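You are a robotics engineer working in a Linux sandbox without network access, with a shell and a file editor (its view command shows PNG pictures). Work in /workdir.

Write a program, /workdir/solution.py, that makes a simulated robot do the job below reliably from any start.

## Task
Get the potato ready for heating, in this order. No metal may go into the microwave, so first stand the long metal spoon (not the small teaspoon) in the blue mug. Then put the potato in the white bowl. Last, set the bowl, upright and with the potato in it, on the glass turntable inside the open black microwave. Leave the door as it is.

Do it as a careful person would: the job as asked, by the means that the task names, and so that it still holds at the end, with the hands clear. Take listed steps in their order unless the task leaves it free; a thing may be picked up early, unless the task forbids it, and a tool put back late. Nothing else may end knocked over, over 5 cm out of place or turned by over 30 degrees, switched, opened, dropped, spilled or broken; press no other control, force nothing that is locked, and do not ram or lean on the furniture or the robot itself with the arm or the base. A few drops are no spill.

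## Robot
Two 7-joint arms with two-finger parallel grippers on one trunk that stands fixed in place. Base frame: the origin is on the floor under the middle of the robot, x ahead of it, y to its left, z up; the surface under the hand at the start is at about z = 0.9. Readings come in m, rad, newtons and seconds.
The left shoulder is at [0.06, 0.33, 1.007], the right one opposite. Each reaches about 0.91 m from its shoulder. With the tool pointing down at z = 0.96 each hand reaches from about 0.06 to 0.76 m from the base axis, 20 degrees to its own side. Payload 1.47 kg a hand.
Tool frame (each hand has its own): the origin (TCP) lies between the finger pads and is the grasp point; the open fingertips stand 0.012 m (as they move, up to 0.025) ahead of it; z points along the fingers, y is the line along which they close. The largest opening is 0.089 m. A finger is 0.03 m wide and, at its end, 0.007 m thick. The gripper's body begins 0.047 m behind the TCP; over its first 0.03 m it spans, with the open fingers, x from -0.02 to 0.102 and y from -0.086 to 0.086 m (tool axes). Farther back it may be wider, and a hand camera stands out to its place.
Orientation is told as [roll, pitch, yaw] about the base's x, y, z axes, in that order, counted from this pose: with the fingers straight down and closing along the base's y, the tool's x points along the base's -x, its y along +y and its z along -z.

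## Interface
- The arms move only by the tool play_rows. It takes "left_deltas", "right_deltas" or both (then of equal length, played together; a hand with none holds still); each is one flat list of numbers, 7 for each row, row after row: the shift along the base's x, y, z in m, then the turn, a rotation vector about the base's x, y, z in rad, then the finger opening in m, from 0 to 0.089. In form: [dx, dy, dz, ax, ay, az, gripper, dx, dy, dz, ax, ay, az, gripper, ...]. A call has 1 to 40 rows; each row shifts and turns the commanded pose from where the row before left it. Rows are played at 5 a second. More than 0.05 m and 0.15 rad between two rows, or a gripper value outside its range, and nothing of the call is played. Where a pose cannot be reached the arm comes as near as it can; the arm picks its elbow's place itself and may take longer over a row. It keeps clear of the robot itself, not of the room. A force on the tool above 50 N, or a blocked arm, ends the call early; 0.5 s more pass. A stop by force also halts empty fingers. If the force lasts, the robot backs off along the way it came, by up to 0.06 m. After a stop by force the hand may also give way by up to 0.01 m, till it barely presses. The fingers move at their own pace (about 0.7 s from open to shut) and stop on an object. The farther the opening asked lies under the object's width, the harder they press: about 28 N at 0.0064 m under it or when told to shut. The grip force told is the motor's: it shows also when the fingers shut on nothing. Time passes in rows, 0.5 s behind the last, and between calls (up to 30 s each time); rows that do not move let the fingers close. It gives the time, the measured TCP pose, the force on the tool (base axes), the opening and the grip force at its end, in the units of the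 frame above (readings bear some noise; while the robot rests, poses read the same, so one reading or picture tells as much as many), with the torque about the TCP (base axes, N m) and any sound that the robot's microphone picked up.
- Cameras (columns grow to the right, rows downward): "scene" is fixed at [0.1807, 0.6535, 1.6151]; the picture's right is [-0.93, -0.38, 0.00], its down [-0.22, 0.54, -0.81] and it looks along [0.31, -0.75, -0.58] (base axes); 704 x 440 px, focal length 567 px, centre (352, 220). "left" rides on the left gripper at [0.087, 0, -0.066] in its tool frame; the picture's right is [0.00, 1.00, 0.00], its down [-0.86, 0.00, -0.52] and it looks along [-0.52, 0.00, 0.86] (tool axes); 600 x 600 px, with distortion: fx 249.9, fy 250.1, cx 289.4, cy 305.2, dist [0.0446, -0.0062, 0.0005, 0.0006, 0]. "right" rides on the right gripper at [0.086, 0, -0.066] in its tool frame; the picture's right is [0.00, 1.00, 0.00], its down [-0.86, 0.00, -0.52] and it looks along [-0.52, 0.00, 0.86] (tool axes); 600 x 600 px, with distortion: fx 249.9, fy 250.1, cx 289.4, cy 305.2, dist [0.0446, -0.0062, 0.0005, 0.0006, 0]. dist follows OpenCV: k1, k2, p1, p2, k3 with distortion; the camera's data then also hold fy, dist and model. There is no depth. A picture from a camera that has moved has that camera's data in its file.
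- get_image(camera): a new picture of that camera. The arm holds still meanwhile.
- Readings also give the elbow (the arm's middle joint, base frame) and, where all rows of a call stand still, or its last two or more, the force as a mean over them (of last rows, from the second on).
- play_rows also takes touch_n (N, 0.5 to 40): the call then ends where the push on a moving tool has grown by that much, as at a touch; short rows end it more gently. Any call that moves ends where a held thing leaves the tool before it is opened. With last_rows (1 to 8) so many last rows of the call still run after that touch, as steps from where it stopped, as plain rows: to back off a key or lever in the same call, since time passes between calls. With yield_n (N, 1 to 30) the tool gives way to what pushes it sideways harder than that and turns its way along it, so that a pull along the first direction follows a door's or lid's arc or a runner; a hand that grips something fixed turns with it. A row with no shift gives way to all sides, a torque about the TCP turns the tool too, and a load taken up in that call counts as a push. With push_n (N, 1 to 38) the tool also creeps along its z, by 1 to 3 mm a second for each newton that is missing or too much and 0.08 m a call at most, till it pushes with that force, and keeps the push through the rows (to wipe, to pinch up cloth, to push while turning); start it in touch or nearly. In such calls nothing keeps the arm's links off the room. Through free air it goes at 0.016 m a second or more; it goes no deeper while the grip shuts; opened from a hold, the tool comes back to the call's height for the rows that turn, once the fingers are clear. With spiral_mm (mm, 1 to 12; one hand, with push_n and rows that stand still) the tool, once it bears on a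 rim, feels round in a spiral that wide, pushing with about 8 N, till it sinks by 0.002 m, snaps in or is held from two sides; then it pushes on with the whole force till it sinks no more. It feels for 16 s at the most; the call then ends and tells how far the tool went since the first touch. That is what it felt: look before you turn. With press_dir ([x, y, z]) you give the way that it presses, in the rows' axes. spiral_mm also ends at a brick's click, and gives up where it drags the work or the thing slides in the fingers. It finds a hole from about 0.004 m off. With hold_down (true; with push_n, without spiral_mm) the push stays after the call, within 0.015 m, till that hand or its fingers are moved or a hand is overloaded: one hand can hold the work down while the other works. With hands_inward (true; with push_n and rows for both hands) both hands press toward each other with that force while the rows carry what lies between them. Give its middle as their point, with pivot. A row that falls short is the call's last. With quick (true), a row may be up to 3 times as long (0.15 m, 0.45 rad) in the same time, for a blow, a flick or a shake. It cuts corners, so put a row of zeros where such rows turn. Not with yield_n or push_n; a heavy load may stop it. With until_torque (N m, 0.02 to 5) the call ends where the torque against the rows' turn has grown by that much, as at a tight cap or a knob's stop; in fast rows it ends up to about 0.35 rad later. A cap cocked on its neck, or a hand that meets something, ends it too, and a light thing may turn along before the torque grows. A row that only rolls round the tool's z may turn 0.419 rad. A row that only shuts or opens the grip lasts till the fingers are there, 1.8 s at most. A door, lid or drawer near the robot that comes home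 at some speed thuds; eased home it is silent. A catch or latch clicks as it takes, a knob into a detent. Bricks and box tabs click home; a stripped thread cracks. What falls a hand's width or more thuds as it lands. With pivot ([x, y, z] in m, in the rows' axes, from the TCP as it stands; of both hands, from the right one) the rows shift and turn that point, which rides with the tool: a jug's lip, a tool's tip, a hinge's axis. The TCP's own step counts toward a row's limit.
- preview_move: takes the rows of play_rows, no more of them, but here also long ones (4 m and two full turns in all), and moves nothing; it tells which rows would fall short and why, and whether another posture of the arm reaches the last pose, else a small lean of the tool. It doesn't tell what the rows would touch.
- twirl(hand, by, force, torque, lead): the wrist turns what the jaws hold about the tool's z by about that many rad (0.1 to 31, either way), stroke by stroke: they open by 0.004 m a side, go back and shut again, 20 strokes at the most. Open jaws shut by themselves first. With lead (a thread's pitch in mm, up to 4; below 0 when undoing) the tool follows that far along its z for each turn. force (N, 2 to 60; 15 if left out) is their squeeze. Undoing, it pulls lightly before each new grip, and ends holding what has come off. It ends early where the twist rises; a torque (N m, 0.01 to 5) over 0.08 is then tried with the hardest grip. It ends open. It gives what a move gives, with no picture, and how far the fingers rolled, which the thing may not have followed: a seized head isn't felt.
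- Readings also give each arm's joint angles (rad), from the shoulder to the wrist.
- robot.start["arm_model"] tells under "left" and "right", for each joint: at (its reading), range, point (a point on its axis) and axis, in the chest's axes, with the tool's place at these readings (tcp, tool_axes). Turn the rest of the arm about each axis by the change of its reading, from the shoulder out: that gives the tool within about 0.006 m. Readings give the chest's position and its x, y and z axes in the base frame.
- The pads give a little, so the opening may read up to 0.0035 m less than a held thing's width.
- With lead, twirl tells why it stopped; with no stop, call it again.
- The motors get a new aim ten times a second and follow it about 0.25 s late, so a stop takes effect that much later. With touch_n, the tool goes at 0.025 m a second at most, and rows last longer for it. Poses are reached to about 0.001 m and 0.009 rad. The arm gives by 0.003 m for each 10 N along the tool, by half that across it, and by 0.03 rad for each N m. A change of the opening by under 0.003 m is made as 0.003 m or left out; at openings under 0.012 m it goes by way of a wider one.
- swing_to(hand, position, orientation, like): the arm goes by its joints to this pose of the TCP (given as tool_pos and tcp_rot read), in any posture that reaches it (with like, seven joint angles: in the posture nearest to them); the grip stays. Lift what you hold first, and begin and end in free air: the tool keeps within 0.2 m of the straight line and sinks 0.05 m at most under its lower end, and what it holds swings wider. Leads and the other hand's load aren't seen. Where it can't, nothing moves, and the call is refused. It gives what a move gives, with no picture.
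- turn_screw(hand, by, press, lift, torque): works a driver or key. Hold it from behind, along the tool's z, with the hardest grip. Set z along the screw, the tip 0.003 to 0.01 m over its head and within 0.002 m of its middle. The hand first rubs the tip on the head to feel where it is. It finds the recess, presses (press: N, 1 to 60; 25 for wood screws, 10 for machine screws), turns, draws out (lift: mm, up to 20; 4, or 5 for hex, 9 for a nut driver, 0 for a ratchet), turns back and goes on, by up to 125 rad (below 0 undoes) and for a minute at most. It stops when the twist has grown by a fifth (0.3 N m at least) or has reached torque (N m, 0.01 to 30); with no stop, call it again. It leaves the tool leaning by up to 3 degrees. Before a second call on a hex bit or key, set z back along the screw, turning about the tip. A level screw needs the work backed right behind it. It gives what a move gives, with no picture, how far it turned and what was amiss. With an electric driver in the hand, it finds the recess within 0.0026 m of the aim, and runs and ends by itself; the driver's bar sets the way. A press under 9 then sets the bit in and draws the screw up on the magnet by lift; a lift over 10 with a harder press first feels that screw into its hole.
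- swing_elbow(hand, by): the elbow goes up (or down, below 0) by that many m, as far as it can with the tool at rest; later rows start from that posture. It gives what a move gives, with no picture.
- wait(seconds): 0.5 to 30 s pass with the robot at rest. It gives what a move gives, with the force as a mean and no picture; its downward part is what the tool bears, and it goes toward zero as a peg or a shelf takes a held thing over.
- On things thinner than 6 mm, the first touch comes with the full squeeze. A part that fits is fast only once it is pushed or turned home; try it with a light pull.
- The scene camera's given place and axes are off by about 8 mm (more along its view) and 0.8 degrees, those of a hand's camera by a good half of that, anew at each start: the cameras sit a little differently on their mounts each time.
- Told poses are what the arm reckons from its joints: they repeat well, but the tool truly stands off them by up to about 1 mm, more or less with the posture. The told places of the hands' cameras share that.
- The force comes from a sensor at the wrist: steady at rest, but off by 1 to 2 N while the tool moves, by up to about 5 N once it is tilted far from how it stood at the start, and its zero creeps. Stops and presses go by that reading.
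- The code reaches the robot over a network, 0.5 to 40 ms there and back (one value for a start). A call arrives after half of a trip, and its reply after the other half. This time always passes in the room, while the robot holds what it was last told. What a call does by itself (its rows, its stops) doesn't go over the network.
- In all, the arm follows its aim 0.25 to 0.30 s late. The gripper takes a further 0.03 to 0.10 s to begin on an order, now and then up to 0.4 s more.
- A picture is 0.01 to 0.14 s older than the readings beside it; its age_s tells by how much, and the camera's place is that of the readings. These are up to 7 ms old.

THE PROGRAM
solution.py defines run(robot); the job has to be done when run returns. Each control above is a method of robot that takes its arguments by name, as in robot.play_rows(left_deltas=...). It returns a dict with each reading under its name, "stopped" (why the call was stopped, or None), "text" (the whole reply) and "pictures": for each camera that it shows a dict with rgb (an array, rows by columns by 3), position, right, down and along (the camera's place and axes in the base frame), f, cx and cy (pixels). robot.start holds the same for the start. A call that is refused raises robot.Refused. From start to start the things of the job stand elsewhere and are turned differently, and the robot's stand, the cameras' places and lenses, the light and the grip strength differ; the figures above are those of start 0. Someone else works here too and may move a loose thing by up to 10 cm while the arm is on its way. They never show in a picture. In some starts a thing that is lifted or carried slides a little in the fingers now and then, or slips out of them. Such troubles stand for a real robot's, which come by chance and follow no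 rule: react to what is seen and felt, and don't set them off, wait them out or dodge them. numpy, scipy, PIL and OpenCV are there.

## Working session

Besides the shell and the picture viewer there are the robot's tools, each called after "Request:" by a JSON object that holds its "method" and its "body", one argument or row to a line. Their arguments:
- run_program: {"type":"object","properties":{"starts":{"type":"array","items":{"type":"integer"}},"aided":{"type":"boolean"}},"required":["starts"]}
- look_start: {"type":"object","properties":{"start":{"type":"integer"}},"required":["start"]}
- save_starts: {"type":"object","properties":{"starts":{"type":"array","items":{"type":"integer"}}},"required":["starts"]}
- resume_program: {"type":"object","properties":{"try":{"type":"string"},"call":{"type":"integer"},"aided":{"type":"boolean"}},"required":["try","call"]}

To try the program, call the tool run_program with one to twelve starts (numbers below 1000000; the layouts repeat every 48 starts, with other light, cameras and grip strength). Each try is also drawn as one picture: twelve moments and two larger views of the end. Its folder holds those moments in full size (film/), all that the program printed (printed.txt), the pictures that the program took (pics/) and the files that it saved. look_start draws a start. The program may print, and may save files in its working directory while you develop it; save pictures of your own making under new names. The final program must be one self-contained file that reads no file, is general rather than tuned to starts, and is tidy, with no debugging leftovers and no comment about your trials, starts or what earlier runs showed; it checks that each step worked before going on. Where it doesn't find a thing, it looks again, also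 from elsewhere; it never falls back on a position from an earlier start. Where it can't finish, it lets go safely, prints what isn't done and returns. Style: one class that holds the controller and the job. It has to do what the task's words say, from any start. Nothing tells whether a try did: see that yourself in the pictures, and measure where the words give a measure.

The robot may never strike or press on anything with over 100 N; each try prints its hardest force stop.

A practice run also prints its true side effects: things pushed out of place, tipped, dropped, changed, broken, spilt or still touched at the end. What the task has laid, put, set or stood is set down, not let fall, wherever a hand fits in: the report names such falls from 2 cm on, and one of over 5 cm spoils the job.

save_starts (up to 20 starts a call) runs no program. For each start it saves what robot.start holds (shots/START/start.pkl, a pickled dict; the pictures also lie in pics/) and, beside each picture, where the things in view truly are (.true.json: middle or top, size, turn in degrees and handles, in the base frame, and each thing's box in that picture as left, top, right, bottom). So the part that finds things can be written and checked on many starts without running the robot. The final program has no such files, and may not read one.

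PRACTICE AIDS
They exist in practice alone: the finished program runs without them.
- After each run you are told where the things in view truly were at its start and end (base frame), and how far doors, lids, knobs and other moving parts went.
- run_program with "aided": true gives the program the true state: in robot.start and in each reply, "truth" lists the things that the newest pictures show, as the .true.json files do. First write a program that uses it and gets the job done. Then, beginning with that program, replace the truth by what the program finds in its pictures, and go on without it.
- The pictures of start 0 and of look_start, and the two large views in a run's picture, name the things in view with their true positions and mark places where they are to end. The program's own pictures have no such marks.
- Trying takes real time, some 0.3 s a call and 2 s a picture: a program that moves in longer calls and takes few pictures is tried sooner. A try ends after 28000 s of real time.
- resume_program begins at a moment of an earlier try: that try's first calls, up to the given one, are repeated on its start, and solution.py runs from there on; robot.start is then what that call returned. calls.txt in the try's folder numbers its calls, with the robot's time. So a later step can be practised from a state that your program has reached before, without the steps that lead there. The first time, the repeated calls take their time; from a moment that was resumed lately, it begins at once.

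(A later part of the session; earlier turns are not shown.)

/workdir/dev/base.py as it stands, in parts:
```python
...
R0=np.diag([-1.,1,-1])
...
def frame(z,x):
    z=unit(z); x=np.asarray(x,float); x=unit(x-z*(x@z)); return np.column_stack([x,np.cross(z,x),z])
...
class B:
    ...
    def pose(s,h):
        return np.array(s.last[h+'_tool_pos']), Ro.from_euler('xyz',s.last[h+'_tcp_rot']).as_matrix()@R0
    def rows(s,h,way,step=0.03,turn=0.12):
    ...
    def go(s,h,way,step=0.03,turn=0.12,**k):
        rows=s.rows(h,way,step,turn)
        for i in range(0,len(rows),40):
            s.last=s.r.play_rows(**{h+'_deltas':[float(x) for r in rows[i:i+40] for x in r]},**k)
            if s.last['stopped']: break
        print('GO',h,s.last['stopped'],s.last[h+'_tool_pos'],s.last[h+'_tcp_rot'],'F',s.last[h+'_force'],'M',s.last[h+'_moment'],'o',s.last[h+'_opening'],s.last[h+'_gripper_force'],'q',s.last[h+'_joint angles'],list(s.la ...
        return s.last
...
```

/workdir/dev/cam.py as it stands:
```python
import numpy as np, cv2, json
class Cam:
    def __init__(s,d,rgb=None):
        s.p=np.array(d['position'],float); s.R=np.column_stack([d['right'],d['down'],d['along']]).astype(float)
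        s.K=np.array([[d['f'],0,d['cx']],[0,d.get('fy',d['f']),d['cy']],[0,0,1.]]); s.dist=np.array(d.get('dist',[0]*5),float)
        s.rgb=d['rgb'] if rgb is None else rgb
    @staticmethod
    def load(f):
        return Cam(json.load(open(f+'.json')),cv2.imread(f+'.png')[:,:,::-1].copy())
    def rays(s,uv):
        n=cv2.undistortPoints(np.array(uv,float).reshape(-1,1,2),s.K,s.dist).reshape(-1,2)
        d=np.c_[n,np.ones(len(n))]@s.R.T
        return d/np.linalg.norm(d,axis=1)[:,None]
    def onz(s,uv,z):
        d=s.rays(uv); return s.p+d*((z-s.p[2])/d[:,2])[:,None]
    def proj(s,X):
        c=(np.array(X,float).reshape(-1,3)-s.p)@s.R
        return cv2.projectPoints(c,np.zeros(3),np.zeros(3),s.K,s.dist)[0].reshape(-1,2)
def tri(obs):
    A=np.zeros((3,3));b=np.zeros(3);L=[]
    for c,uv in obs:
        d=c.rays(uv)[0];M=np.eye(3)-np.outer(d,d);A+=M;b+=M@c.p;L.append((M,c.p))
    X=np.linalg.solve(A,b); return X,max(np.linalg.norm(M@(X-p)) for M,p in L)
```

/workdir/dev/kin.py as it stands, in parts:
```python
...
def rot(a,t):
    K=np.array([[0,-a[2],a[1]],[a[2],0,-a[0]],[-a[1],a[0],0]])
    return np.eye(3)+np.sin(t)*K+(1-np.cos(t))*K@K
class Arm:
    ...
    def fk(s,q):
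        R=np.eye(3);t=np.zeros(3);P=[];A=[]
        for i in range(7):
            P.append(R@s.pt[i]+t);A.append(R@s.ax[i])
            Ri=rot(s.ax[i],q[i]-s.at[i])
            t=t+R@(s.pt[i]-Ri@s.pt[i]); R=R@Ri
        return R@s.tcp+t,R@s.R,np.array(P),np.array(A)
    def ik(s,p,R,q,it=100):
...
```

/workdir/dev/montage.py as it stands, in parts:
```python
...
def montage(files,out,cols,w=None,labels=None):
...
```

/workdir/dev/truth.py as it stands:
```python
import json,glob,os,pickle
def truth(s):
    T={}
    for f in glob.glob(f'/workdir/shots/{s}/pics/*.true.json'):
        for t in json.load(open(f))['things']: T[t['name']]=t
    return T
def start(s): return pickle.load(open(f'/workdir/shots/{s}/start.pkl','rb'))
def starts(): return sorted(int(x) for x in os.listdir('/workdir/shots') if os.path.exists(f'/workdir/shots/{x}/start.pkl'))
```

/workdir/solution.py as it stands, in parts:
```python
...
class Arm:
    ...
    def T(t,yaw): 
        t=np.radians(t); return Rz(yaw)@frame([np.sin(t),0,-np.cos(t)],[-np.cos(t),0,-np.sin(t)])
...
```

View /tmp/a.png

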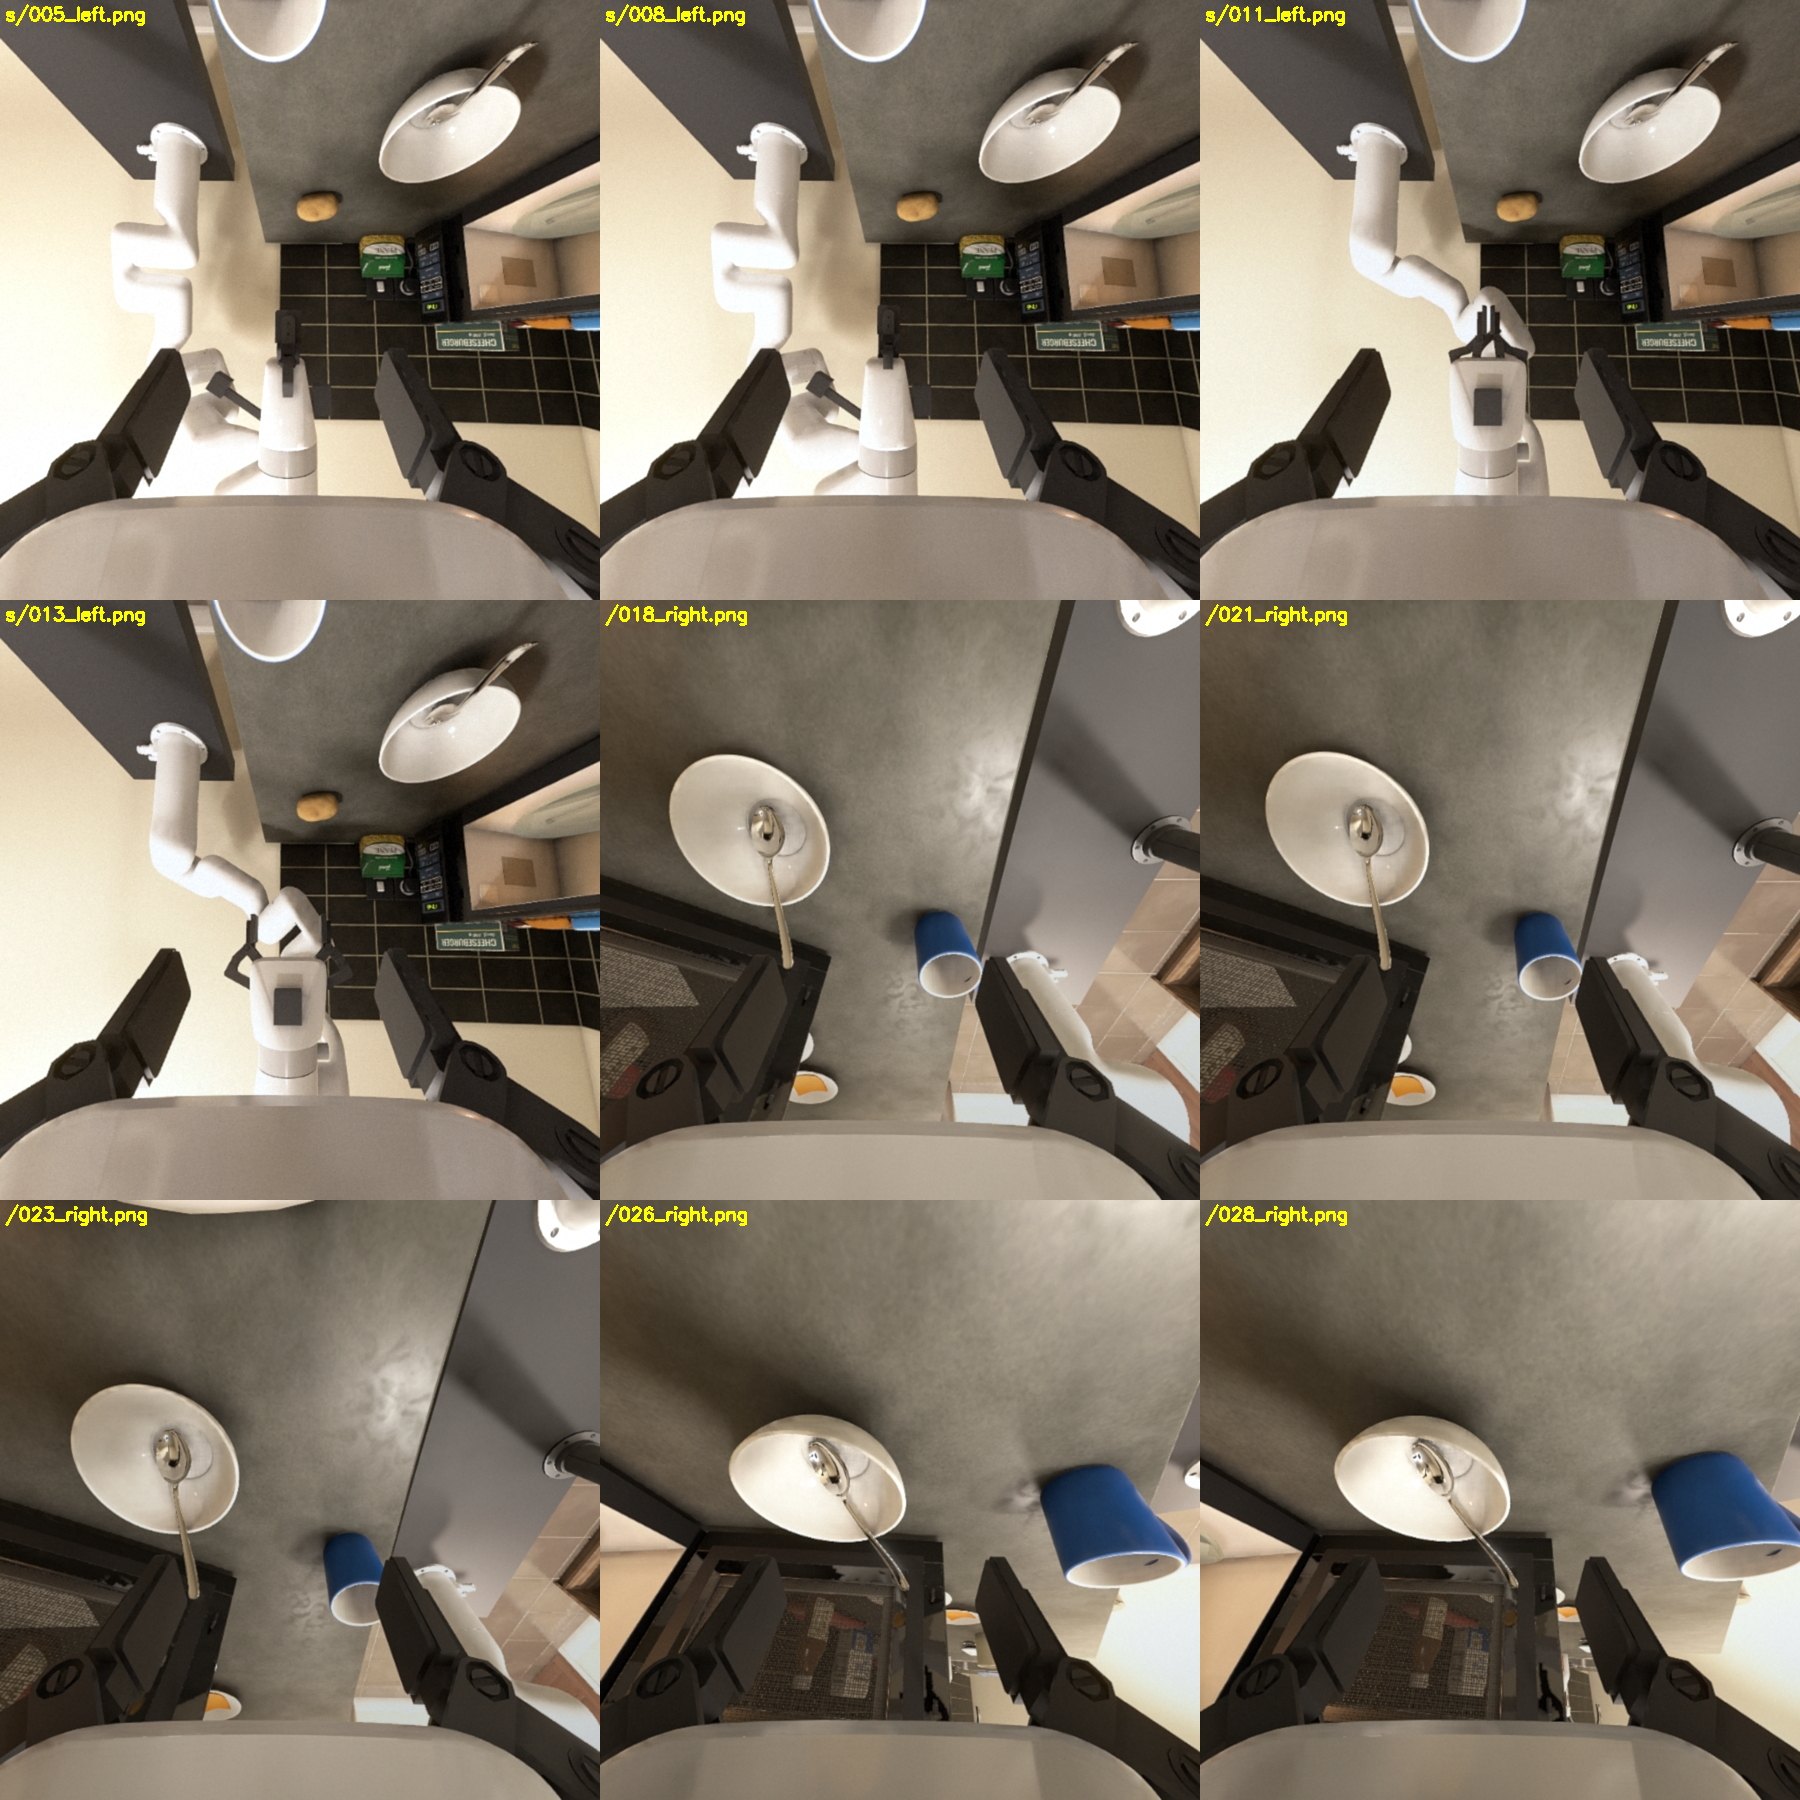

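```bash
cd /workdir/dev; cat > meas.py <<'E'
from cam import *; from base import *; from montage import *
import pickle
def load(f):
    d=pickle.load(open(f,'rb')); c=list(d['reply']['pictures'].values())[0]; return Cam(c),d['last']
def pose(l,h): return np.array(l[h+'_tool_pos']), Ro.from_euler('xyz',l[h+'_tcp_rot']).as_matrix()@R0
def plane(c,o,a,b,ra,rb,res=0.0005,grid=0.02):
    A,Bb=np.meshgrid(np.arange(ra[0],ra[1],res),np.arange(rb[1],rb[0],-res))
    uv=c.proj(o+A[...,None]*a+Bb[...,None]*b).astype(np.float32).reshape(*A.shape,2)
    im=cv2.remap(c.rgb[:,:,::-1],uv[...,0],uv[...,1],cv2.INTER_CUBIC)
    im=(255*(im/255.)**0.6).astype(np.uint8).copy()
    for t in np.arange(np.ceil(ra[0]/grid),ra[1]/grid)*grid:
        x=int((t-ra[0])/res); cv2.line(im,(x,0),(x,im.shape[0]),(0,200,0),1); cv2.putText(im,'%d'%round(t*1000),(x+2,12),0,0.4,(0,0,255))
    for t in np.arange(np.ceil(rb[0]/grid),rb[1]/grid)*grid:
        y=int((rb[1]-t)/res); cv2.line(im,(0,y),(im.shape[1],y),(0,200,0),1); cv2.putText(im,'%d'%round(t*1000),(2,y-2),0,0.4,(0,0,255))
    return im
E
python3 -c "
from meas import *
D='../runs/005_start12/'
ims=[]
for f,ax in (('p02_left',0),('p03_left',1),('p04_left',1)):
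    c,l=load(D+f+'.pkl'); p,R=pose(l,'right')
    ims.append(plane(c,p,R[:,ax],R[:,2],(-0.11,0.12),(-0.22,0.04),0.0004))
montage(ims,'/tmp/a.png',3)
"
```

```text
(no output)
```

View /tmp/a.png

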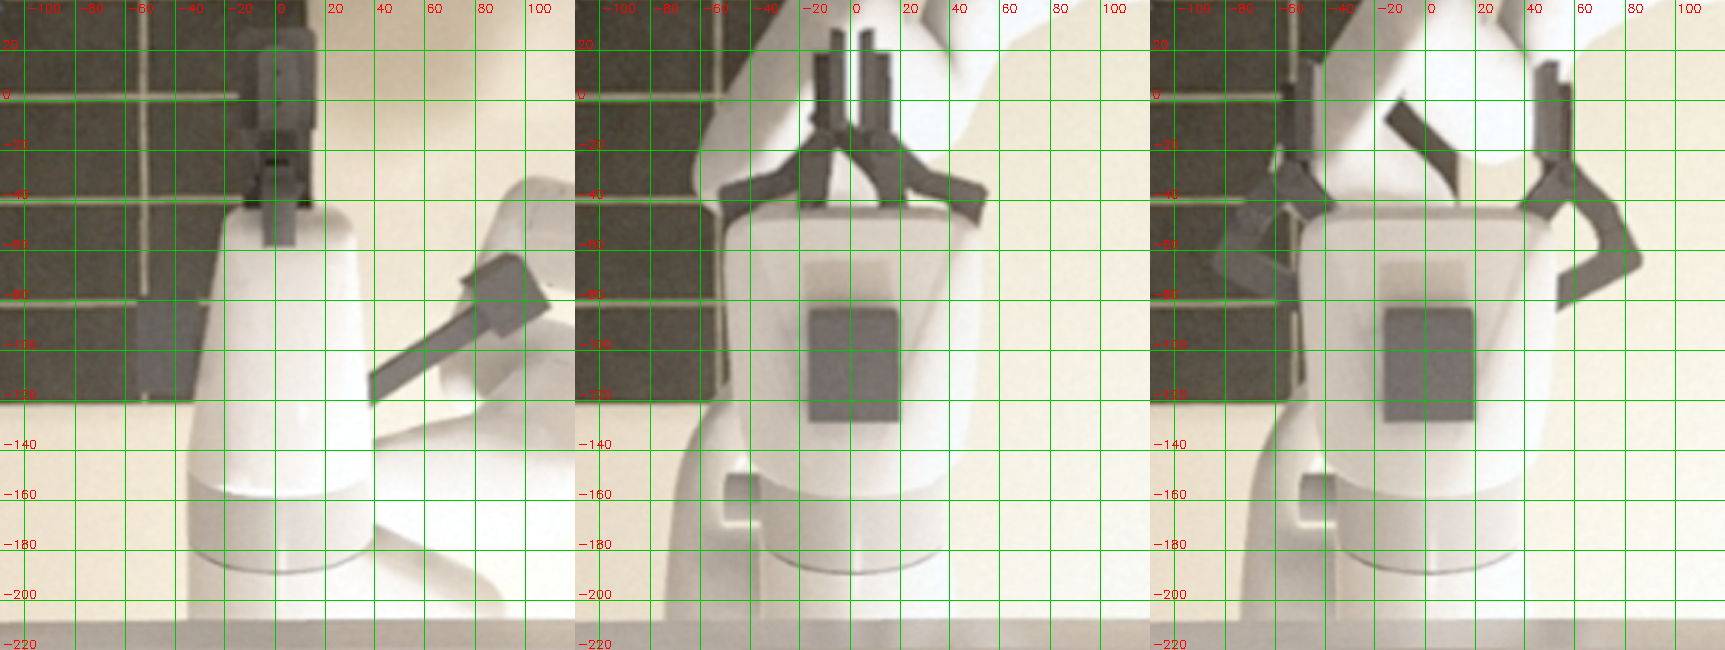

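```bash
cd /workdir/dev; python3 -c "
from meas import *
from scipy.optimize import least_squares
from scipy import ndimage as ni
D='../runs/005_start12/'
import glob
print(sorted(glob.glob(D+'*.pkl')))
for f,seed in (('pics/026_right',(170,270)),('pics/005_left',(430,150))):
    c=Cam.load(D+f); g=c.rgb.min(2)
    m=g>(105 if 'right' in f else 110)
    m=ni.binary_opening(m,iterations=1); L,n=ni.label(m); m=ni.binary_fill_holes(L==L[seed[1],seed[0]])
    print(c.p)
c=Cam.load(D+'pics/026_right')
im=cv2.resize(c.rgb[:,:,::-1],None,fx=5,fy=5,interpolation=cv2.INTER_CUBIC); im=(255*(im/255.)**0.7).astype(np.uint8)
t=np.linspace(0,2*np.pi,200)
def draw(c,im,C):
  for r,z in((0.0745,0.968),(0.072,0.958),(0.0685,0.948),(0.063,0.936),(0.055,0.924),(0.044,0.913),(0.032,0.905),(0.032,0.9)):
    uv=c.proj(np.c_[C[0]+r*np.cos(t),C[1]+r*np.sin(t),z+0*t])
    cv2.polylines(im,[((uv+.5)*5-.5).astype(np.int32)],True,(0,0,255),1)
draw(c,im,(0.53,-0.07))
a=im[950:1800,550:1700]
c=Cam.load(D+'pics/005_left')
im=cv2.resize(c.rgb[:,:,::-1],None,fx=5,fy=5,interpolation=cv2.INTER_CUBIC); im=(255*(im/255.)**0.7).astype(np.uint8)
draw(c,im,(0.53,-0.07))
b=im[150:1000,1800:2750]
montage([a,b],'/tmp/a.png',2,900)
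"
```

```text
['../runs/005_start12/p00_left.pkl', '../runs/005_start12/p01_scene.pkl', '../runs/005_start12/p02_left.pkl', '../runs/005_start12/p03_left.pkl', '../runs/005_start12/p04_left.pkl', '../runs/005_start12/p05_scene.pkl', '../runs/005_start12/p06_right.pkl', '../runs/005_start12/p07_scene.pkl', '../runs/005_start12/p08_right.pkl', '../runs/005_start12/p09_right.pkl', '../runs/005_start12/p10_scene.pkl', '../runs/005_start12/p11_right.pkl', '../runs/005_start12/p12_right.pkl', '../runs/005_start12/p13_scene.pkl']
[ 0.3852 -0.1915  1.0968]
[0.3305 0.2264 1.2269]
```

View /tmp/a.png

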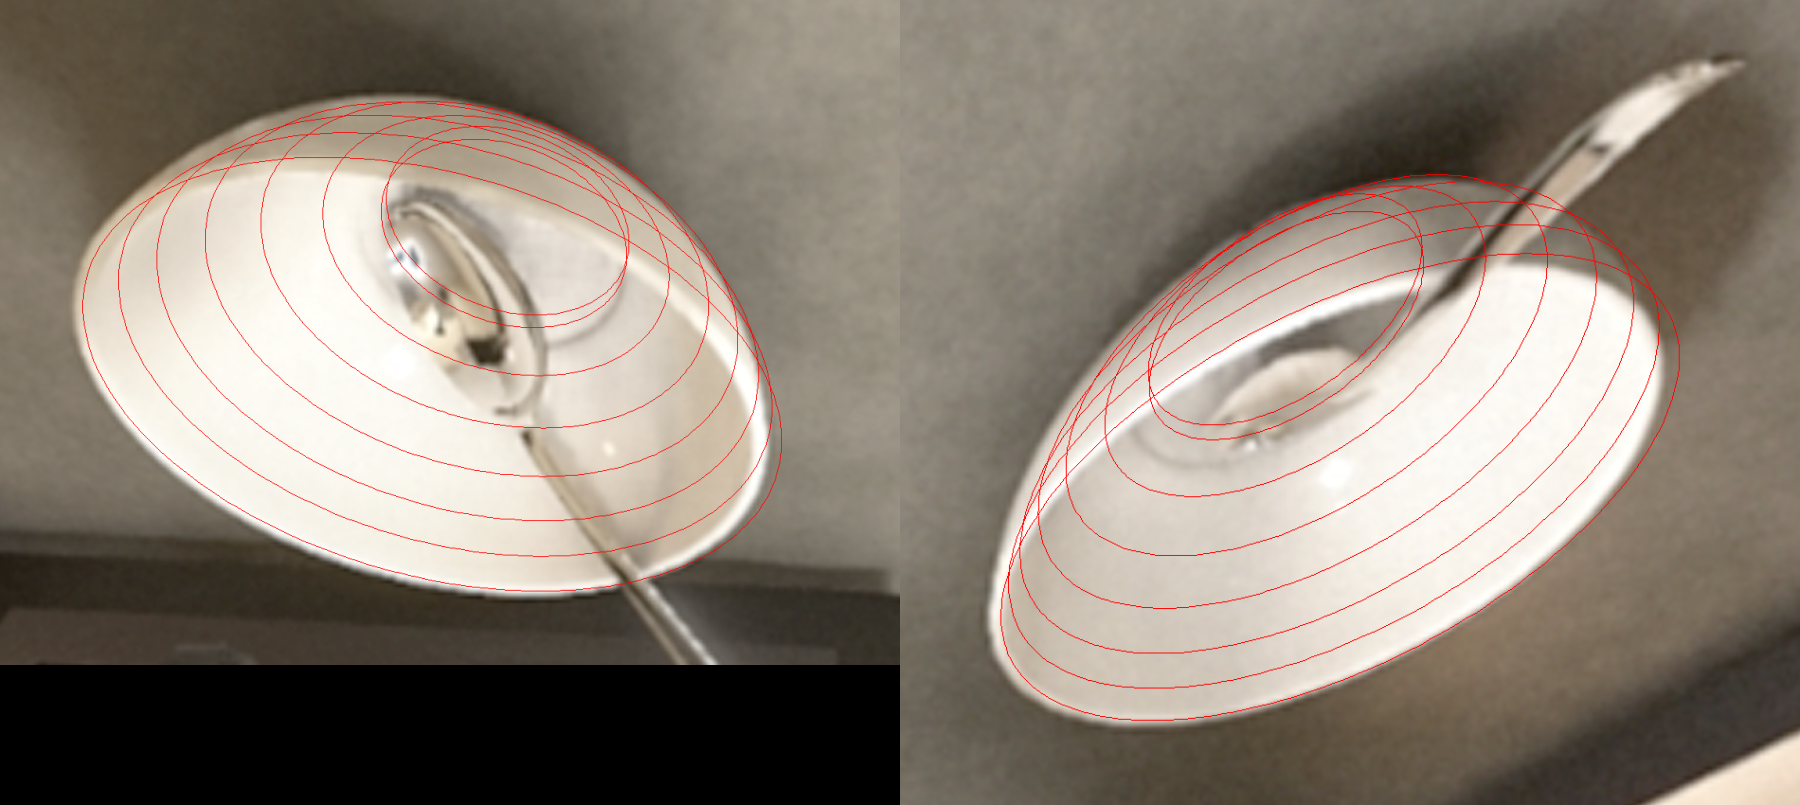

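```bash
cd /workdir/dev; cat > gs.py <<'E'
import numpy as np, itertools
from base import *
def box(x,y,z,d=0.008):
    g=[np.linspace(a,b,max(2,int(np.ceil((b-a)/d))+1)) for a,b in(x,y,z)]
    P=np.array(list(itertools.product(*g)))
    m=np.zeros(len(P),bool)
    for i,(a,b) in enumerate((x,y,z)): m|=(P[:,i]==a)|(P[:,i]==b)
    return P[m]
def hand(back=True):
    P=[box((-.016,.016),(-.015,.015),(-.014,.025)),box((-.008,.008),(-.06,.06),(-.055,-.035))]
    for z in np.arange(-.047,-.141,-.008):
        f=(-z-.047)/.093; t=np.linspace(0,2*np.pi,32,endpoint=False); e=2/(6-3*f)
        x=np.sign(np.cos(t))*abs(np.cos(t))**e; y=np.sign(np.sin(t))*abs(np.sin(t))**e
        P.append(np.c_[np.where(x>0,.028+.009*min(1,f*1.5),.021+.016*f)*x,(.051-.006*f**3)*y,z+0*t])
    for z in np.arange(-.145,-.28,-.01): P.append(np.c_[.0375*np.cos(t),.0375*np.sin(t),z+0*t])
    c=np.array([.087,0,-.066]); al=np.array([-.517,0,.856]); dn=np.array([-.856,0,-.517])
    b=box((-.0135,.0135),(-.014,.014),(-.024,0)); P.append(c+b[:,:1]*dn+b[:,1:2]*[0,1,0]+b[:,2:]*al)
    if back: P.append(box((-.056,-.03),(-.016,.016),(-.122,-.08)))
    P.append(box((-.01,.01),(-.053,-.037),(-.172,-.15)))
    return np.vstack(P)
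def sdbox(P,lo,hi):
    d=np.maximum(np.array(lo)-P,P-np.array(hi)); return np.linalg.norm(np.maximum(d,0),axis=1)+np.minimum(d.max(1),0)
def oven(P):
    a=np.radians(100); 
    Q=P-[-.165,.176,0]; Q=np.c_[Q[:,0]*(-np.sin(a))+Q[:,1]*(-np.cos(a)),Q[:,0]*np.cos(a)-Q[:,1]*np.sin(a),Q[:,2]]
    return {'top':sdbox(P,(-.148,-.3,1.143),(.17,.176,1.175)).min(),'floor':sdbox(P,(-.148,-.3,.9),(.17,.176,.947)).min(),
     'left':sdbox(P,(-.148,.142,.9),(.17,.176,1.17)).min(),'right':min(sdbox(P,(-.148,-.3,.9),(.17,-.16,1.17)).min(),sdbox(P,(-.185,-.3,.9),(.17,-.19,1.17)).min()),
     'tt':np.maximum(np.hypot(P[:,0],P[:,1])-.125,P[:,2]-.972).min(),'door':sdbox(Q,(0,-.025,.9),(.37,.025,1.172)).min()}
def grip(psi,theta,beta,camup,depth):
    # psi: azimuth of the grip point from the near point, + = to the right
    psi_,th,be=np.radians([psi,theta,beta])
    n=np.array([-np.cos(psi_),-np.sin(psi_),0]); t=np.sign(psi)*np.array([np.sin(psi_),-np.cos(psi_),0]); up=np.array([0,0,1.])
    w=np.cos(be)*up+np.sin(be)*n
    z=np.cos(th)*t-np.sin(th)*w; x=(np.sin(th)*t+np.cos(th)*w)*(1 if camup else -1)
    p=n*.0725+up*.068-w*depth-z*.005
    return p,frame(z,x)
if __name__=='__main__':
  for back in (True,False):
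    H=hand(back)
    for camup in (1,0):
      for beta in (17,27,37):
        for short in (0,0.025):
          res=[]
          for psi in list(range(-100,0,10))+list(range(10,101,10)):
            for theta in range(5,70,5):
              p,R=grip(psi,theta,beta,camup,0.010); P=H@R.T+p
              low=P[:,2].min()
              best=max(((min(oven(P+[-short,v,.965+.008]).values()),v) for v in (-.02,0,.02)))
              res.append((round(min(best[0],low),3),psi,theta,best[1],round(low,3)))
          res.sort(reverse=True); print('back',back,'camup',camup,'beta',beta,'short',short,[tuple(float(x) for x in r) for r in res[:4]])
E
time python3 gs.py
```

```text
back True camup 1 beta 17 short 0 [(-0.005, 100.0, 5.0, 0.02, 0.007), (-0.005, 90.0, 5.0, 0.02, 0.007), (-0.005, 80.0, 5.0, 0.02, 0.007), (-0.005, 70.0, 5.0, 0.02, 0.007)]
back True camup 1 beta 17 short 0.025 [(-0.005, 100.0, 5.0, 0.02, 0.007), (-0.005, 90.0, 5.0, 0.02, 0.007), (-0.005, 80.0, 5.0, 0.02, 0.007), (-0.005, 70.0, 5.0, 0.02, 0.007)]
back True camup 1 beta 27 short 0 [(-0.001, 100.0, 5.0, 0.02, 0.009), (-0.001, 90.0, 5.0, 0.02, 0.009), (-0.001, 80.0, 5.0, 0.02, 0.009), (-0.001, 70.0, 5.0, 0.02, 0.009)]
back True camup 1 beta 27 short 0.025 [(0.005, -30.0, 5.0, 0.02, 0.009), (0.005, -40.0, 5.0, 0.02, 0.009), (0.004, 50.0, 5.0, 0.0, 0.009), (0.004, -50.0, 5.0, 0.02, 0.009)]
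back True camup 1 beta 37 short 0 [(0.007, 100.0, 5.0, 0.02, 0.012), (0.007, 90.0, 5.0, 0.02, 0.012), (0.007, 80.0, 5.0, 0.02, 0.012), (0.007, 70.0, 5.0, 0.02, 0.012)]
back True camup 1 beta 37 short 0.025 [(0.015, -30.0, 10.0, 0.02, 0.018), (0.012, 50.0, 5.0, 0.0, 0.012), (0.012, -40.0, 10.0, 0.02, 0.018), (0.012, -40.0, 5.0, 0.02, 0.012)]
back True camup 0 beta 17 short 0 [(-0.0, 70.0, 30.0, 0.02, 0.003), (-0.0, 60.0, 30.0, 0.02, 0.003), (-0.0, 50.0, 30.0, 0.02, 0.003), (-0.0, 40.0, 30.0, 0.0, 0.003)]
back True camup 0 beta 17 short 0.025 [(-0.0, 90.0, 30.0, 0.02, 0.003), (-0.0, 80.0, 30.0, 0.02, 0.003), (-0.0, 70.0, 30.0, 0.02, 0.003), (-0.0, 60.0, 30.0, 0.02, 0.003)]
back True camup 0 beta 27 short 0 [(0.004, 70.0, 30.0, 0.02, 0.005), (0.004, 60.0, 30.0, 0.02, 0.005), (0.004, 50.0, 30.0, 0.02, 0.005), (0.004, 40.0, 30.0, 0.02, 0.005)]
back True camup 0 beta 27 short 0.025 [(0.005, 50.0, 30.0, 0.02, 0.005), (0.005, 40.0, 30.0, 0.02, 0.005), (0.005, 30.0, 30.0, -0.02, 0.005), (0.005, -40.0, 30.0, 0.02, 0.005)]
back True camup 0 beta 37 short 0 [(0.009, 70.0, 30.0, 0.02, 0.009), (0.009, 60.0, 30.0, 0.02, 0.009), (0.009, 50.0, 30.0, 0.02, 0.009), (0.009, 40.0, 30.0, 0.02, 0.009)]
back True camup 0 beta 37 short 0.025 [(0.011, 50.0, 35.0, 0.02, 0.016), (0.011, -50.0, 35.0, 0.02, 0.016), (0.01, 40.0, 35.0, 0.02, 0.016), (0.01, -40.0, 35.0, 0.02, 0.016)]
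back False camup 1 beta 17 short 0 [(-0.005, 100.0, 5.0, 0.02, 0.03), (-0.005, 90.0, 5.0, 0.02, 0.03), (-0.005, 80.0, 5.0, 0.02, 0.03), (-0.005, 70.0, 5.0, 0.02, 0.03)]
back False camup 1 beta 17 short 0.025 [(-0.005, 100.0, 5.0, 0.02, 0.03), (-0.005, 90.0, 5.0, 0.02, 0.03), (-0.005, 80.0, 5.0, 0.02, 0.03), (-0.005, 70.0, 5.0, 0.02, 0.03)]
back False camup 1 beta 27 short 0 [(-0.001, 100.0, 5.0, 0.02, 0.025), (-0.001, 90.0, 5.0, 0.02, 0.025), (-0.001, 80.0, 5.0, 0.02, 0.025), (-0.001, 70.0, 5.0, 0.02, 0.025)]
back False camup 1 beta 27 short 0.025 [(0.005, -30.0, 5.0, 0.02, 0.025), (0.005, -40.0, 5.0, 0.02, 0.025), (0.004, 50.0, 5.0, 0.0, 0.025), (0.004, -50.0, 5.0, 0.02, 0.025)]
back False camup 1 beta 37 short 0 [(0.007, 100.0, 5.0, 0.02, 0.02), (0.007, 90.0, 5.0, 0.02, 0.02), (0.007, 80.0, 5.0, 0.02, 0.02), (0.007, 70.0, 5.0, 0.02, 0.02)]
back False camup 1 beta 37 short 0.025 [(0.017, -40.0, 5.0, 0.02, 0.02), (0.015, -30.0, 10.0, 0.02, 0.023), (0.014, 50.0, 5.0, 0.0, 0.02), (0.014, -50.0, 5.0, 0.02, 0.02)]
back False camup 0 beta 17 short 0 [(0.003, 50.0, 30.0, 0.02, 0.003), (0.003, -50.0, 30.0, 0.02, 0.003), (0.002, 70.0, 30.0, 0.02, 0.003), (0.002, 60.0, 30.0, 0.02, 0.003)]
back False camup 0 beta 17 short 0.025 [(0.003, 80.0, 30.0, 0.02, 0.003), (0.003, 70.0, 30.0, 0.02, 0.003), (0.003, 60.0, 30.0, 0.02, 0.003), (0.003, 50.0, 30.0, 0.02, 0.003)]
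back False camup 0 beta 27 short 0 [(0.005, 70.0, 30.0, 0.02, 0.005), (0.005, 60.0, 30.0, 0.02, 0.005), (0.005, 50.0, 30.0, 0.02, 0.005), (0.005, 40.0, 30.0, 0.02, 0.005)]
back False camup 0 beta 27 short 0.025 [(0.005, 90.0, 30.0, 0.02, 0.005), (0.005, 80.0, 30.0, 0.02, 0.005), (0.005, 70.0, 30.0, 0.02, 0.005), (0.005, 60.0, 30.0, 0.02, 0.005)]
back False camup 0 beta 37 short 0 [(0.009, 70.0, 30.0, 0.02, 0.009), (0.009, 60.0, 30.0, 0.02, 0.009), (0.009, 50.0, 30.0, 0.02, 0.009), (0.009, 40.0, 30.0, 0.02, 0.009)]
back False camup 0 beta 37 short 0.025 [(0.011, 50.0, 35.0, 0.02, 0.016), (0.011, -50.0, 35.0, 0.02, 0.016), (0.01, 40.0, 35.0, 0.02, 0.016), (0.01, -40.0, 35.0, 0.02, 0.016)]
real	0m15.118s
user	0m15.257s
sys	0m0.040s
```

```bash
cd /workdir/dev; cat > ns.py <<'E'
from truth import *; from kin import *; from base import *
import re
np.set_printoptions(precision=3,suppress=True,linewidth=200)
def seq(run,s,h):
    a=Arm(start(s),h); Q=[a.at]
    for l in open(f'../runs/{run}/printed.txt'):
        if l.startswith('GO '+h): Q.append(np.array(eval(re.search(r'q (\[.*?\])',l).group(1))))
    return a,Q
def follow(a,q,p1,R1,W=np.ones(7)):
    p0,Ra,_,_=a.fk(q); rv=Ro.from_matrix(R1@Ra.T).as_rotvec()
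    for t in np.linspace(0,1,40)[1:]:
        q,ok=a.ik(p0+t*(p1-p0),Ro.from_rotvec(rv*t).as_matrix()@Ra,q)
    return q
for run,s,idx in(('004_start0',0,range(6)),('005_start12',12,[0,2,12,13,14,15,16])):
    a,Q=seq(run,s,'right')
    for i in idx:
        p,R,_,_=a.fk(Q[i+1]); q=follow(a,Q[i],p,R); print(Q[i],'->',Q[i+1],'pred',q, a.fk(q)[2][3]-a.fk(Q[i+1])[2][3])
E
python3 ns.py
```

```text
[ 1.093 -0.288 -0.418  1.398 -0.128  2.005 -2.505] -> [ 0.953  0.045 -0.585  1.47   0.023  1.639 -2.498] pred [ 0.978  0.046 -0.611  1.47   0.024  1.639 -2.499] [-0.  0. -0.]
[ 0.953  0.045 -0.585  1.47   0.023  1.639 -2.498] -> [ 0.963 -0.091 -0.504  1.85  -0.457  1.009 -2.229] pred [ 0.983 -0.092 -0.523  1.85  -0.459  1.01  -2.228] [ 0. -0. -0.]
[ 0.963 -0.091 -0.504  1.85  -0.457  1.009 -2.229] -> [ 0.871 -0.134 -0.403  2.157 -1.225  0.679 -1.562] pred [ 0.884 -0.135 -0.415  2.157 -1.226  0.681 -1.562] [ 0. -0. -0.]
[ 0.871 -0.134 -0.403  2.157 -1.225  0.679 -1.562] -> [ 0.838 -0.251 -0.545  2.257 -1.297  0.572 -1.653] pred [ 0.791 -0.245 -0.504  2.258 -1.286  0.56  -1.658] [-0.001  0.003  0.   ]
[ 0.838 -0.251 -0.545  2.257 -1.297  0.572 -1.653] -> [ 0.857 -0.627 -0.377  2.463 -1.169  0.859 -1.766] pred [ 0.855 -0.626 -0.375  2.463 -1.168  0.858 -1.767] [-0.  0.  0.]
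[ 0.857 -0.627 -0.377  2.463 -1.169  0.859 -1.766] -> [ 0.794 -0.614 -0.335  2.47  -1.121  0.81  -1.838] pred [ 0.871 -0.63  -0.389  2.465 -1.157  0.85  -1.818] [ 0.007 -0.011 -0.003]
[ 1.29  -0.567 -0.472  1.595 -0.278  2.046 -2.39 ] -> [ 1.323 -0.412 -0.456  1.71  -0.182  1.805 -2.285] pred [ 1.342 -0.416 -0.468  1.71  -0.188  1.806 -2.278] [ 0.002 -0.001 -0.   ]
[ 1.323 -0.414 -0.456  1.712 -0.182  1.803 -2.285] -> [ 2.677 -1.121 -0.658  1.6   -0.88   2.342 -3.061] pred [ 2.714 -1.145 -0.639  1.594 -0.902  2.373 -3.034] [ 0.006  0.007 -0.005]
[ 2.466 -0.874 -0.92   1.464 -0.801  2.131 -1.878] -> [ 2.726 -0.82  -1.204  1.075 -0.96   2.161 -2.149] pred [ 2.726 -0.821 -1.202  1.075 -0.961  2.162 -2.148] [ 0. -0. -0.]
[ 2.726 -0.82  -1.204  1.075 -0.96   2.161 -2.149] -> [ 2.459 -0.873 -0.916  1.47  -0.799  2.129 -1.88 ] pred [ 2.459 -0.873 -0.916  1.47  -0.799  2.129 -1.88 ] [ 0.  0. -0.]
[ 2.459 -0.873 -0.916  1.47  -0.799  2.129 -1.88 ] -> [ 2.721 -0.801 -1.232  1.072 -0.934  2.147 -2.161] pred [ 2.73  -0.818 -1.209  1.07  -0.959  2.162 -2.151] [ 0.003  0.    -0.003]
[ 2.721 -0.801 -1.232  1.072 -0.934  2.147 -2.161] -> [ 2.457 -0.871 -0.918  1.471 -0.798  2.124 -1.881] pred [ 2.437 -0.852 -0.928  1.474 -0.779  2.107 -1.896] [-0.005 -0.001  0.004]
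[ 2.457 -0.871 -0.918  1.471 -0.798  2.124 -1.881] -> [ 2.712 -0.801 -1.232  1.08  -0.929  2.143 -2.161] pred [ 2.722 -0.819 -1.208  1.077 -0.955  2.159 -2.15 ] [ 0.003  0.    -0.003]
```

```bash
cd /workdir/dev; cat > links.py <<'E'
from meas import *; from truth import *; from kin import *
# link index, from, to (zero posture, relative to the shoulder), radius
LINKS=[(1,(0,.065,0),(0,.065,.11),.055),(1,(0,.05,.14),(0,0,.15),.055),(2,(0,0,.19),(.052,-.01,.293),.055),
 (3,(.052,-.068,.293),(-.01,-.062,.39),.05),(3,(-.01,-.062,.39),(-.025,0,.44),.05),(4,(-.025,0,.47),(-.025,.05,.57),.045),(4,(-.025,.05,.57),(-.025,.055,.636),.045),
 (5,(-.025,0,.636),(-.101,0,.636),.047)]
def spheres(a,q):
    p0,R0_,P0,A0=a.fk(np.zeros(7)); S=P0[0]
    R=np.eye(3);t=np.zeros(3);T=[]
    for i in range(7):
        Ri=rot(A0[i],q[i]); t=t+R@(P0[i]-Ri@P0[i]); R=R@Ri; T.append((R,t))
    out=[]
    for i,u,v,r in LINKS:
        for f in np.linspace(0,1,4): out.append((T[i][0]@(S+np.array(u)*(1-f)+np.array(v)*f)+T[i][1],r,i))
    return out
def draw(c,sp,k=2):
    im=cv2.resize(c.rgb[:,:,::-1],None,fx=k,fy=k,interpolation=cv2.INTER_CUBIC); im=(255*(im/255.)**1.5).astype(np.uint8)
    t=np.linspace(0,2*np.pi,40)
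    for X,r,i in sp:
        F=frame(X-c.p,[.3,.5,.8]); uv=c.proj(X+r*(np.cos(t)[:,None]*F[:,0]+np.sin(t)[:,None]*F[:,1]))
        cv2.polylines(im,[((uv+.5)*k).astype(np.int32)],True,[(0,0,0),(0,0,255),(0,160,0),(255,0,0),(200,0,200),(0,140,200)][i],1)
    return im
if __name__=='__main__':
    ims=[]
    for s in (14,16,7,8):
        d=start(s); sp=spheres(Arm(d,'right'),d['right_joint angles'])
        sp+=spheres(Arm(d,'left'),d['left_joint angles'])
        im=draw(Cam(d['pictures']['scene']),sp); ims.append(im[:,600:] if s!=16 else im[:,:808])
    for f in ('p02_left','p03_left'):
        c,l=load('../runs/005_start12/'+f+'.pkl'); ims.append(draw(c,spheres(Arm(start(12),'right'),l['right_joint angles']))[200:1080,100:908])
    montage(ims,'/tmp/a.png',3,700)
E
python3 links.py
```

```text
(no output)
```

View /tmp/a.png

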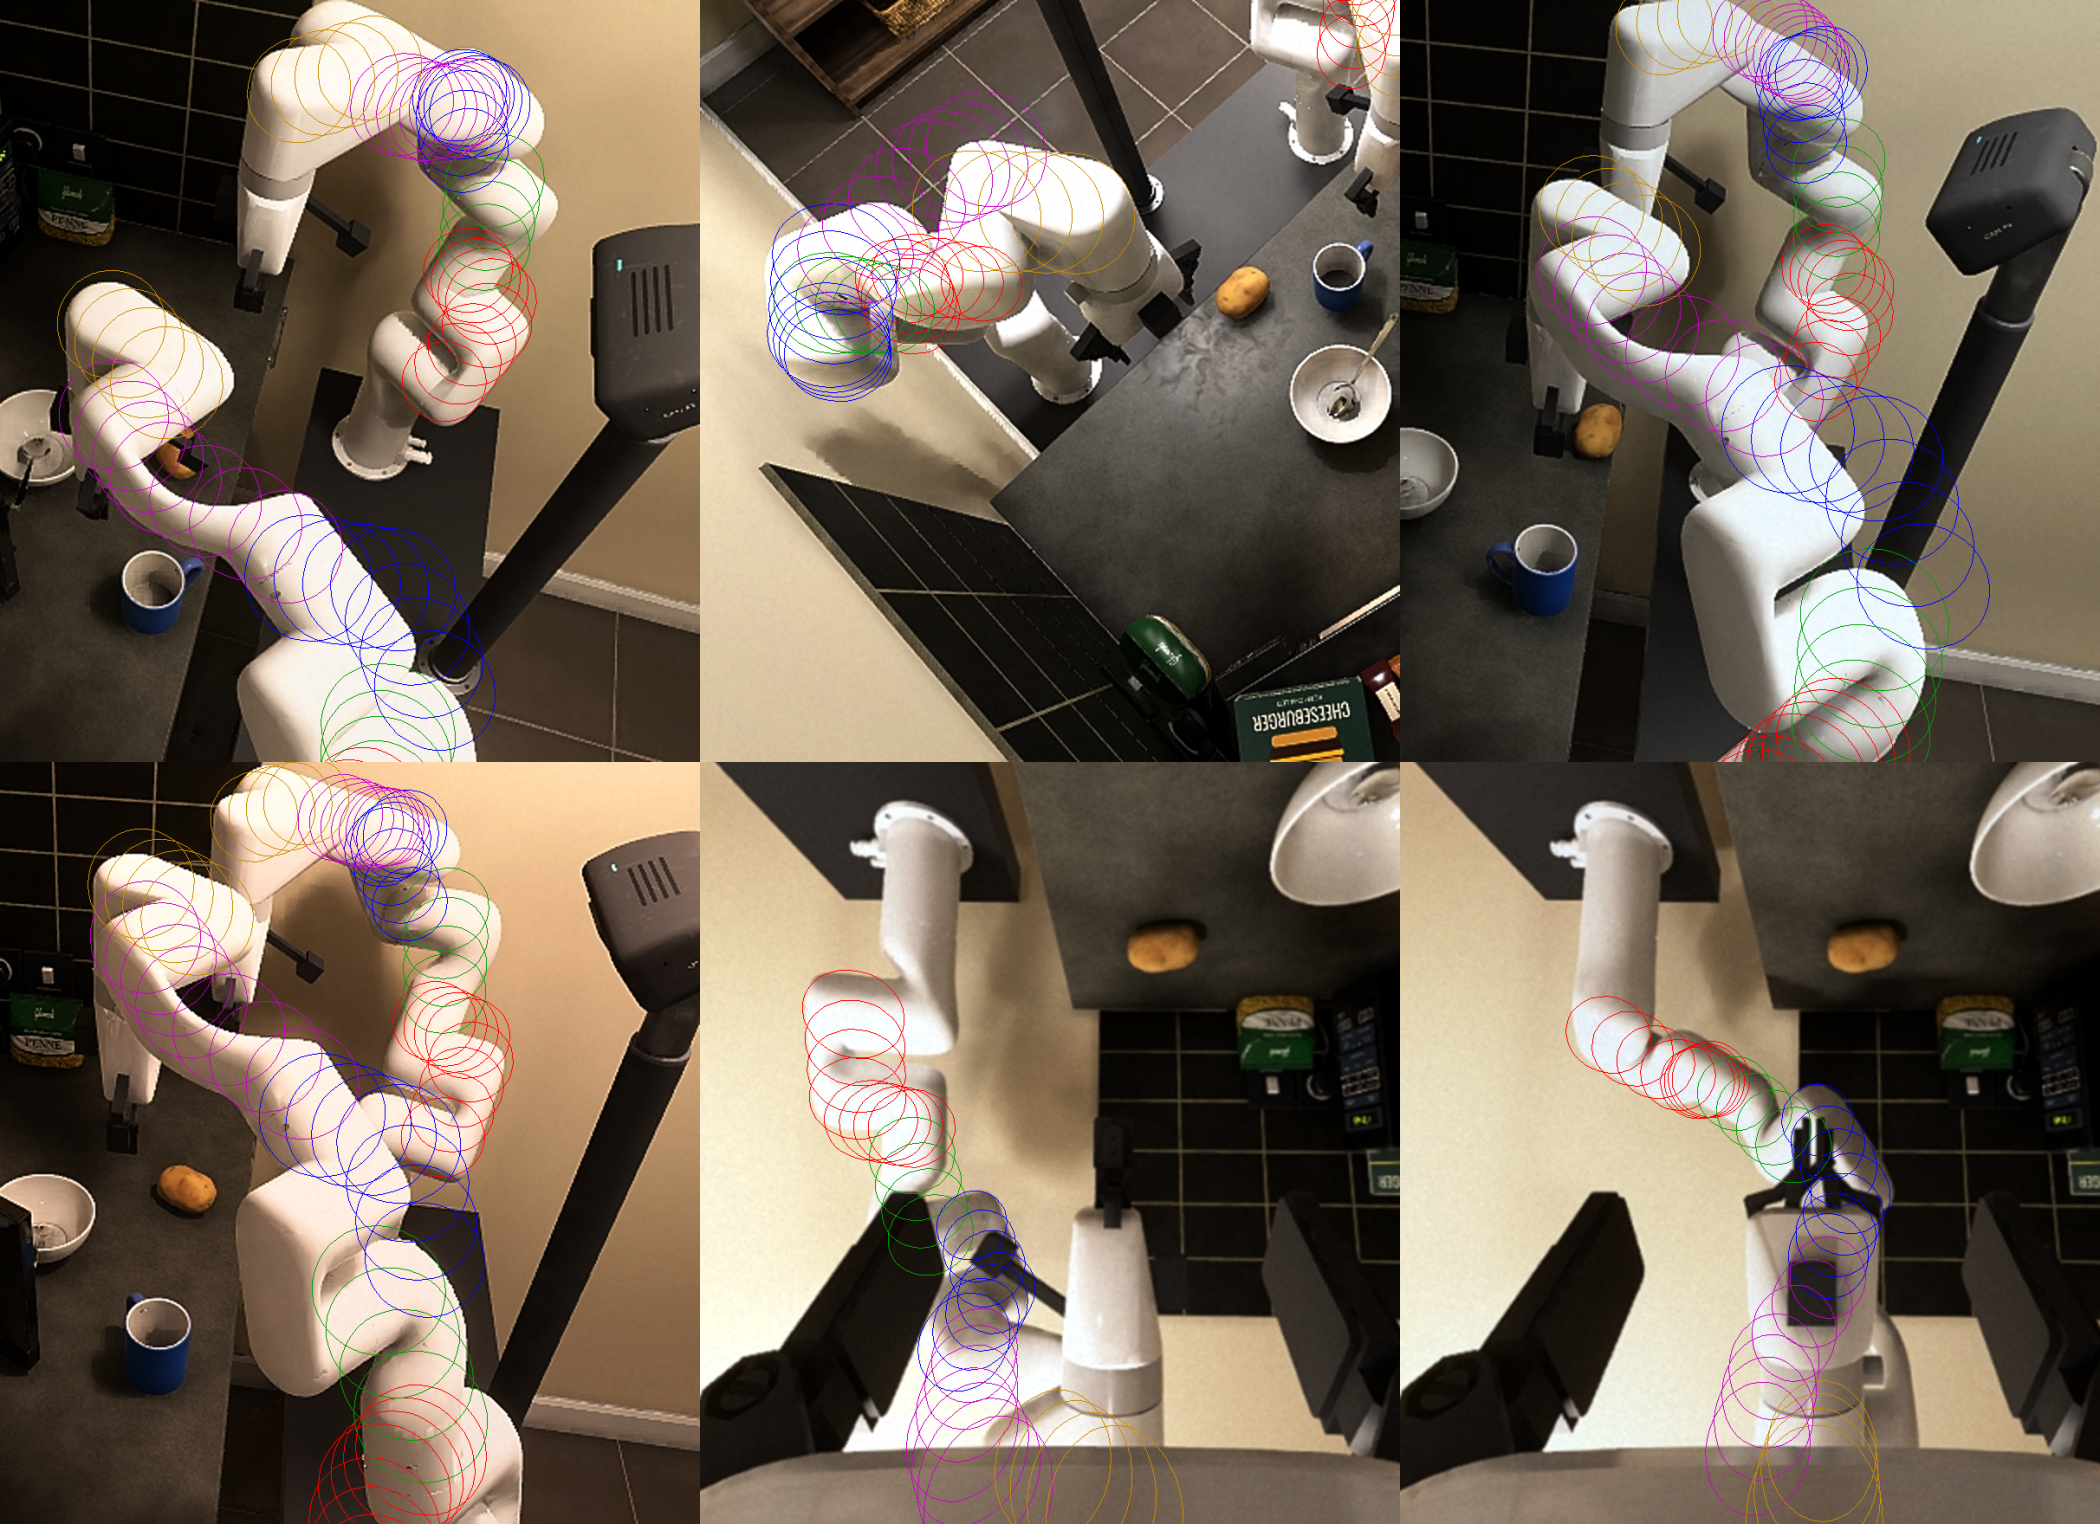

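```bash
cd /workdir/dev; python3 - <<'E'
import re
s=open('links.py').read()
a=s.index('LINKS='); b=s.index('def spheres')
s=s[:a]+'''LINKS=[(1,(0,.07,0),(0,.07,.13),.056),(1,(0,.07,.13),(0,-.005,.135),.056),(2,(0,0,.19),(.052,.025,.293),.055),
 (3,(.052,-.068,.293),(-.025,-.065,.37),.052),(3,(-.025,-.065,.37),(-.025,.005,.38),.052),(4,(-.025,0,.44),(-.025,-.06,.55),.043),(4,(-.025,-.06,.55),(-.025,-.06,.636),.047),
 (5,(-.025,.015,.636),(-.101,0,.636),.047)]
'''+s[b:]
s=s.replace("S=P0[0]","S=P0[0]; m=np.array([1,-np.sign(S[1]),1])").replace("np.array(u)*(1-f)+np.array(v)*f","m*(np.array(u)*(1-f)+np.array(v)*f)")
s=s.replace("for s in (14,16,7,8)","for s in (14,16,15,8)").replace("if s!=16 else","if s not in(15,16) else")
open('links.py','w').write(s)
E
python3 links.py
```

```text
(no output)
```

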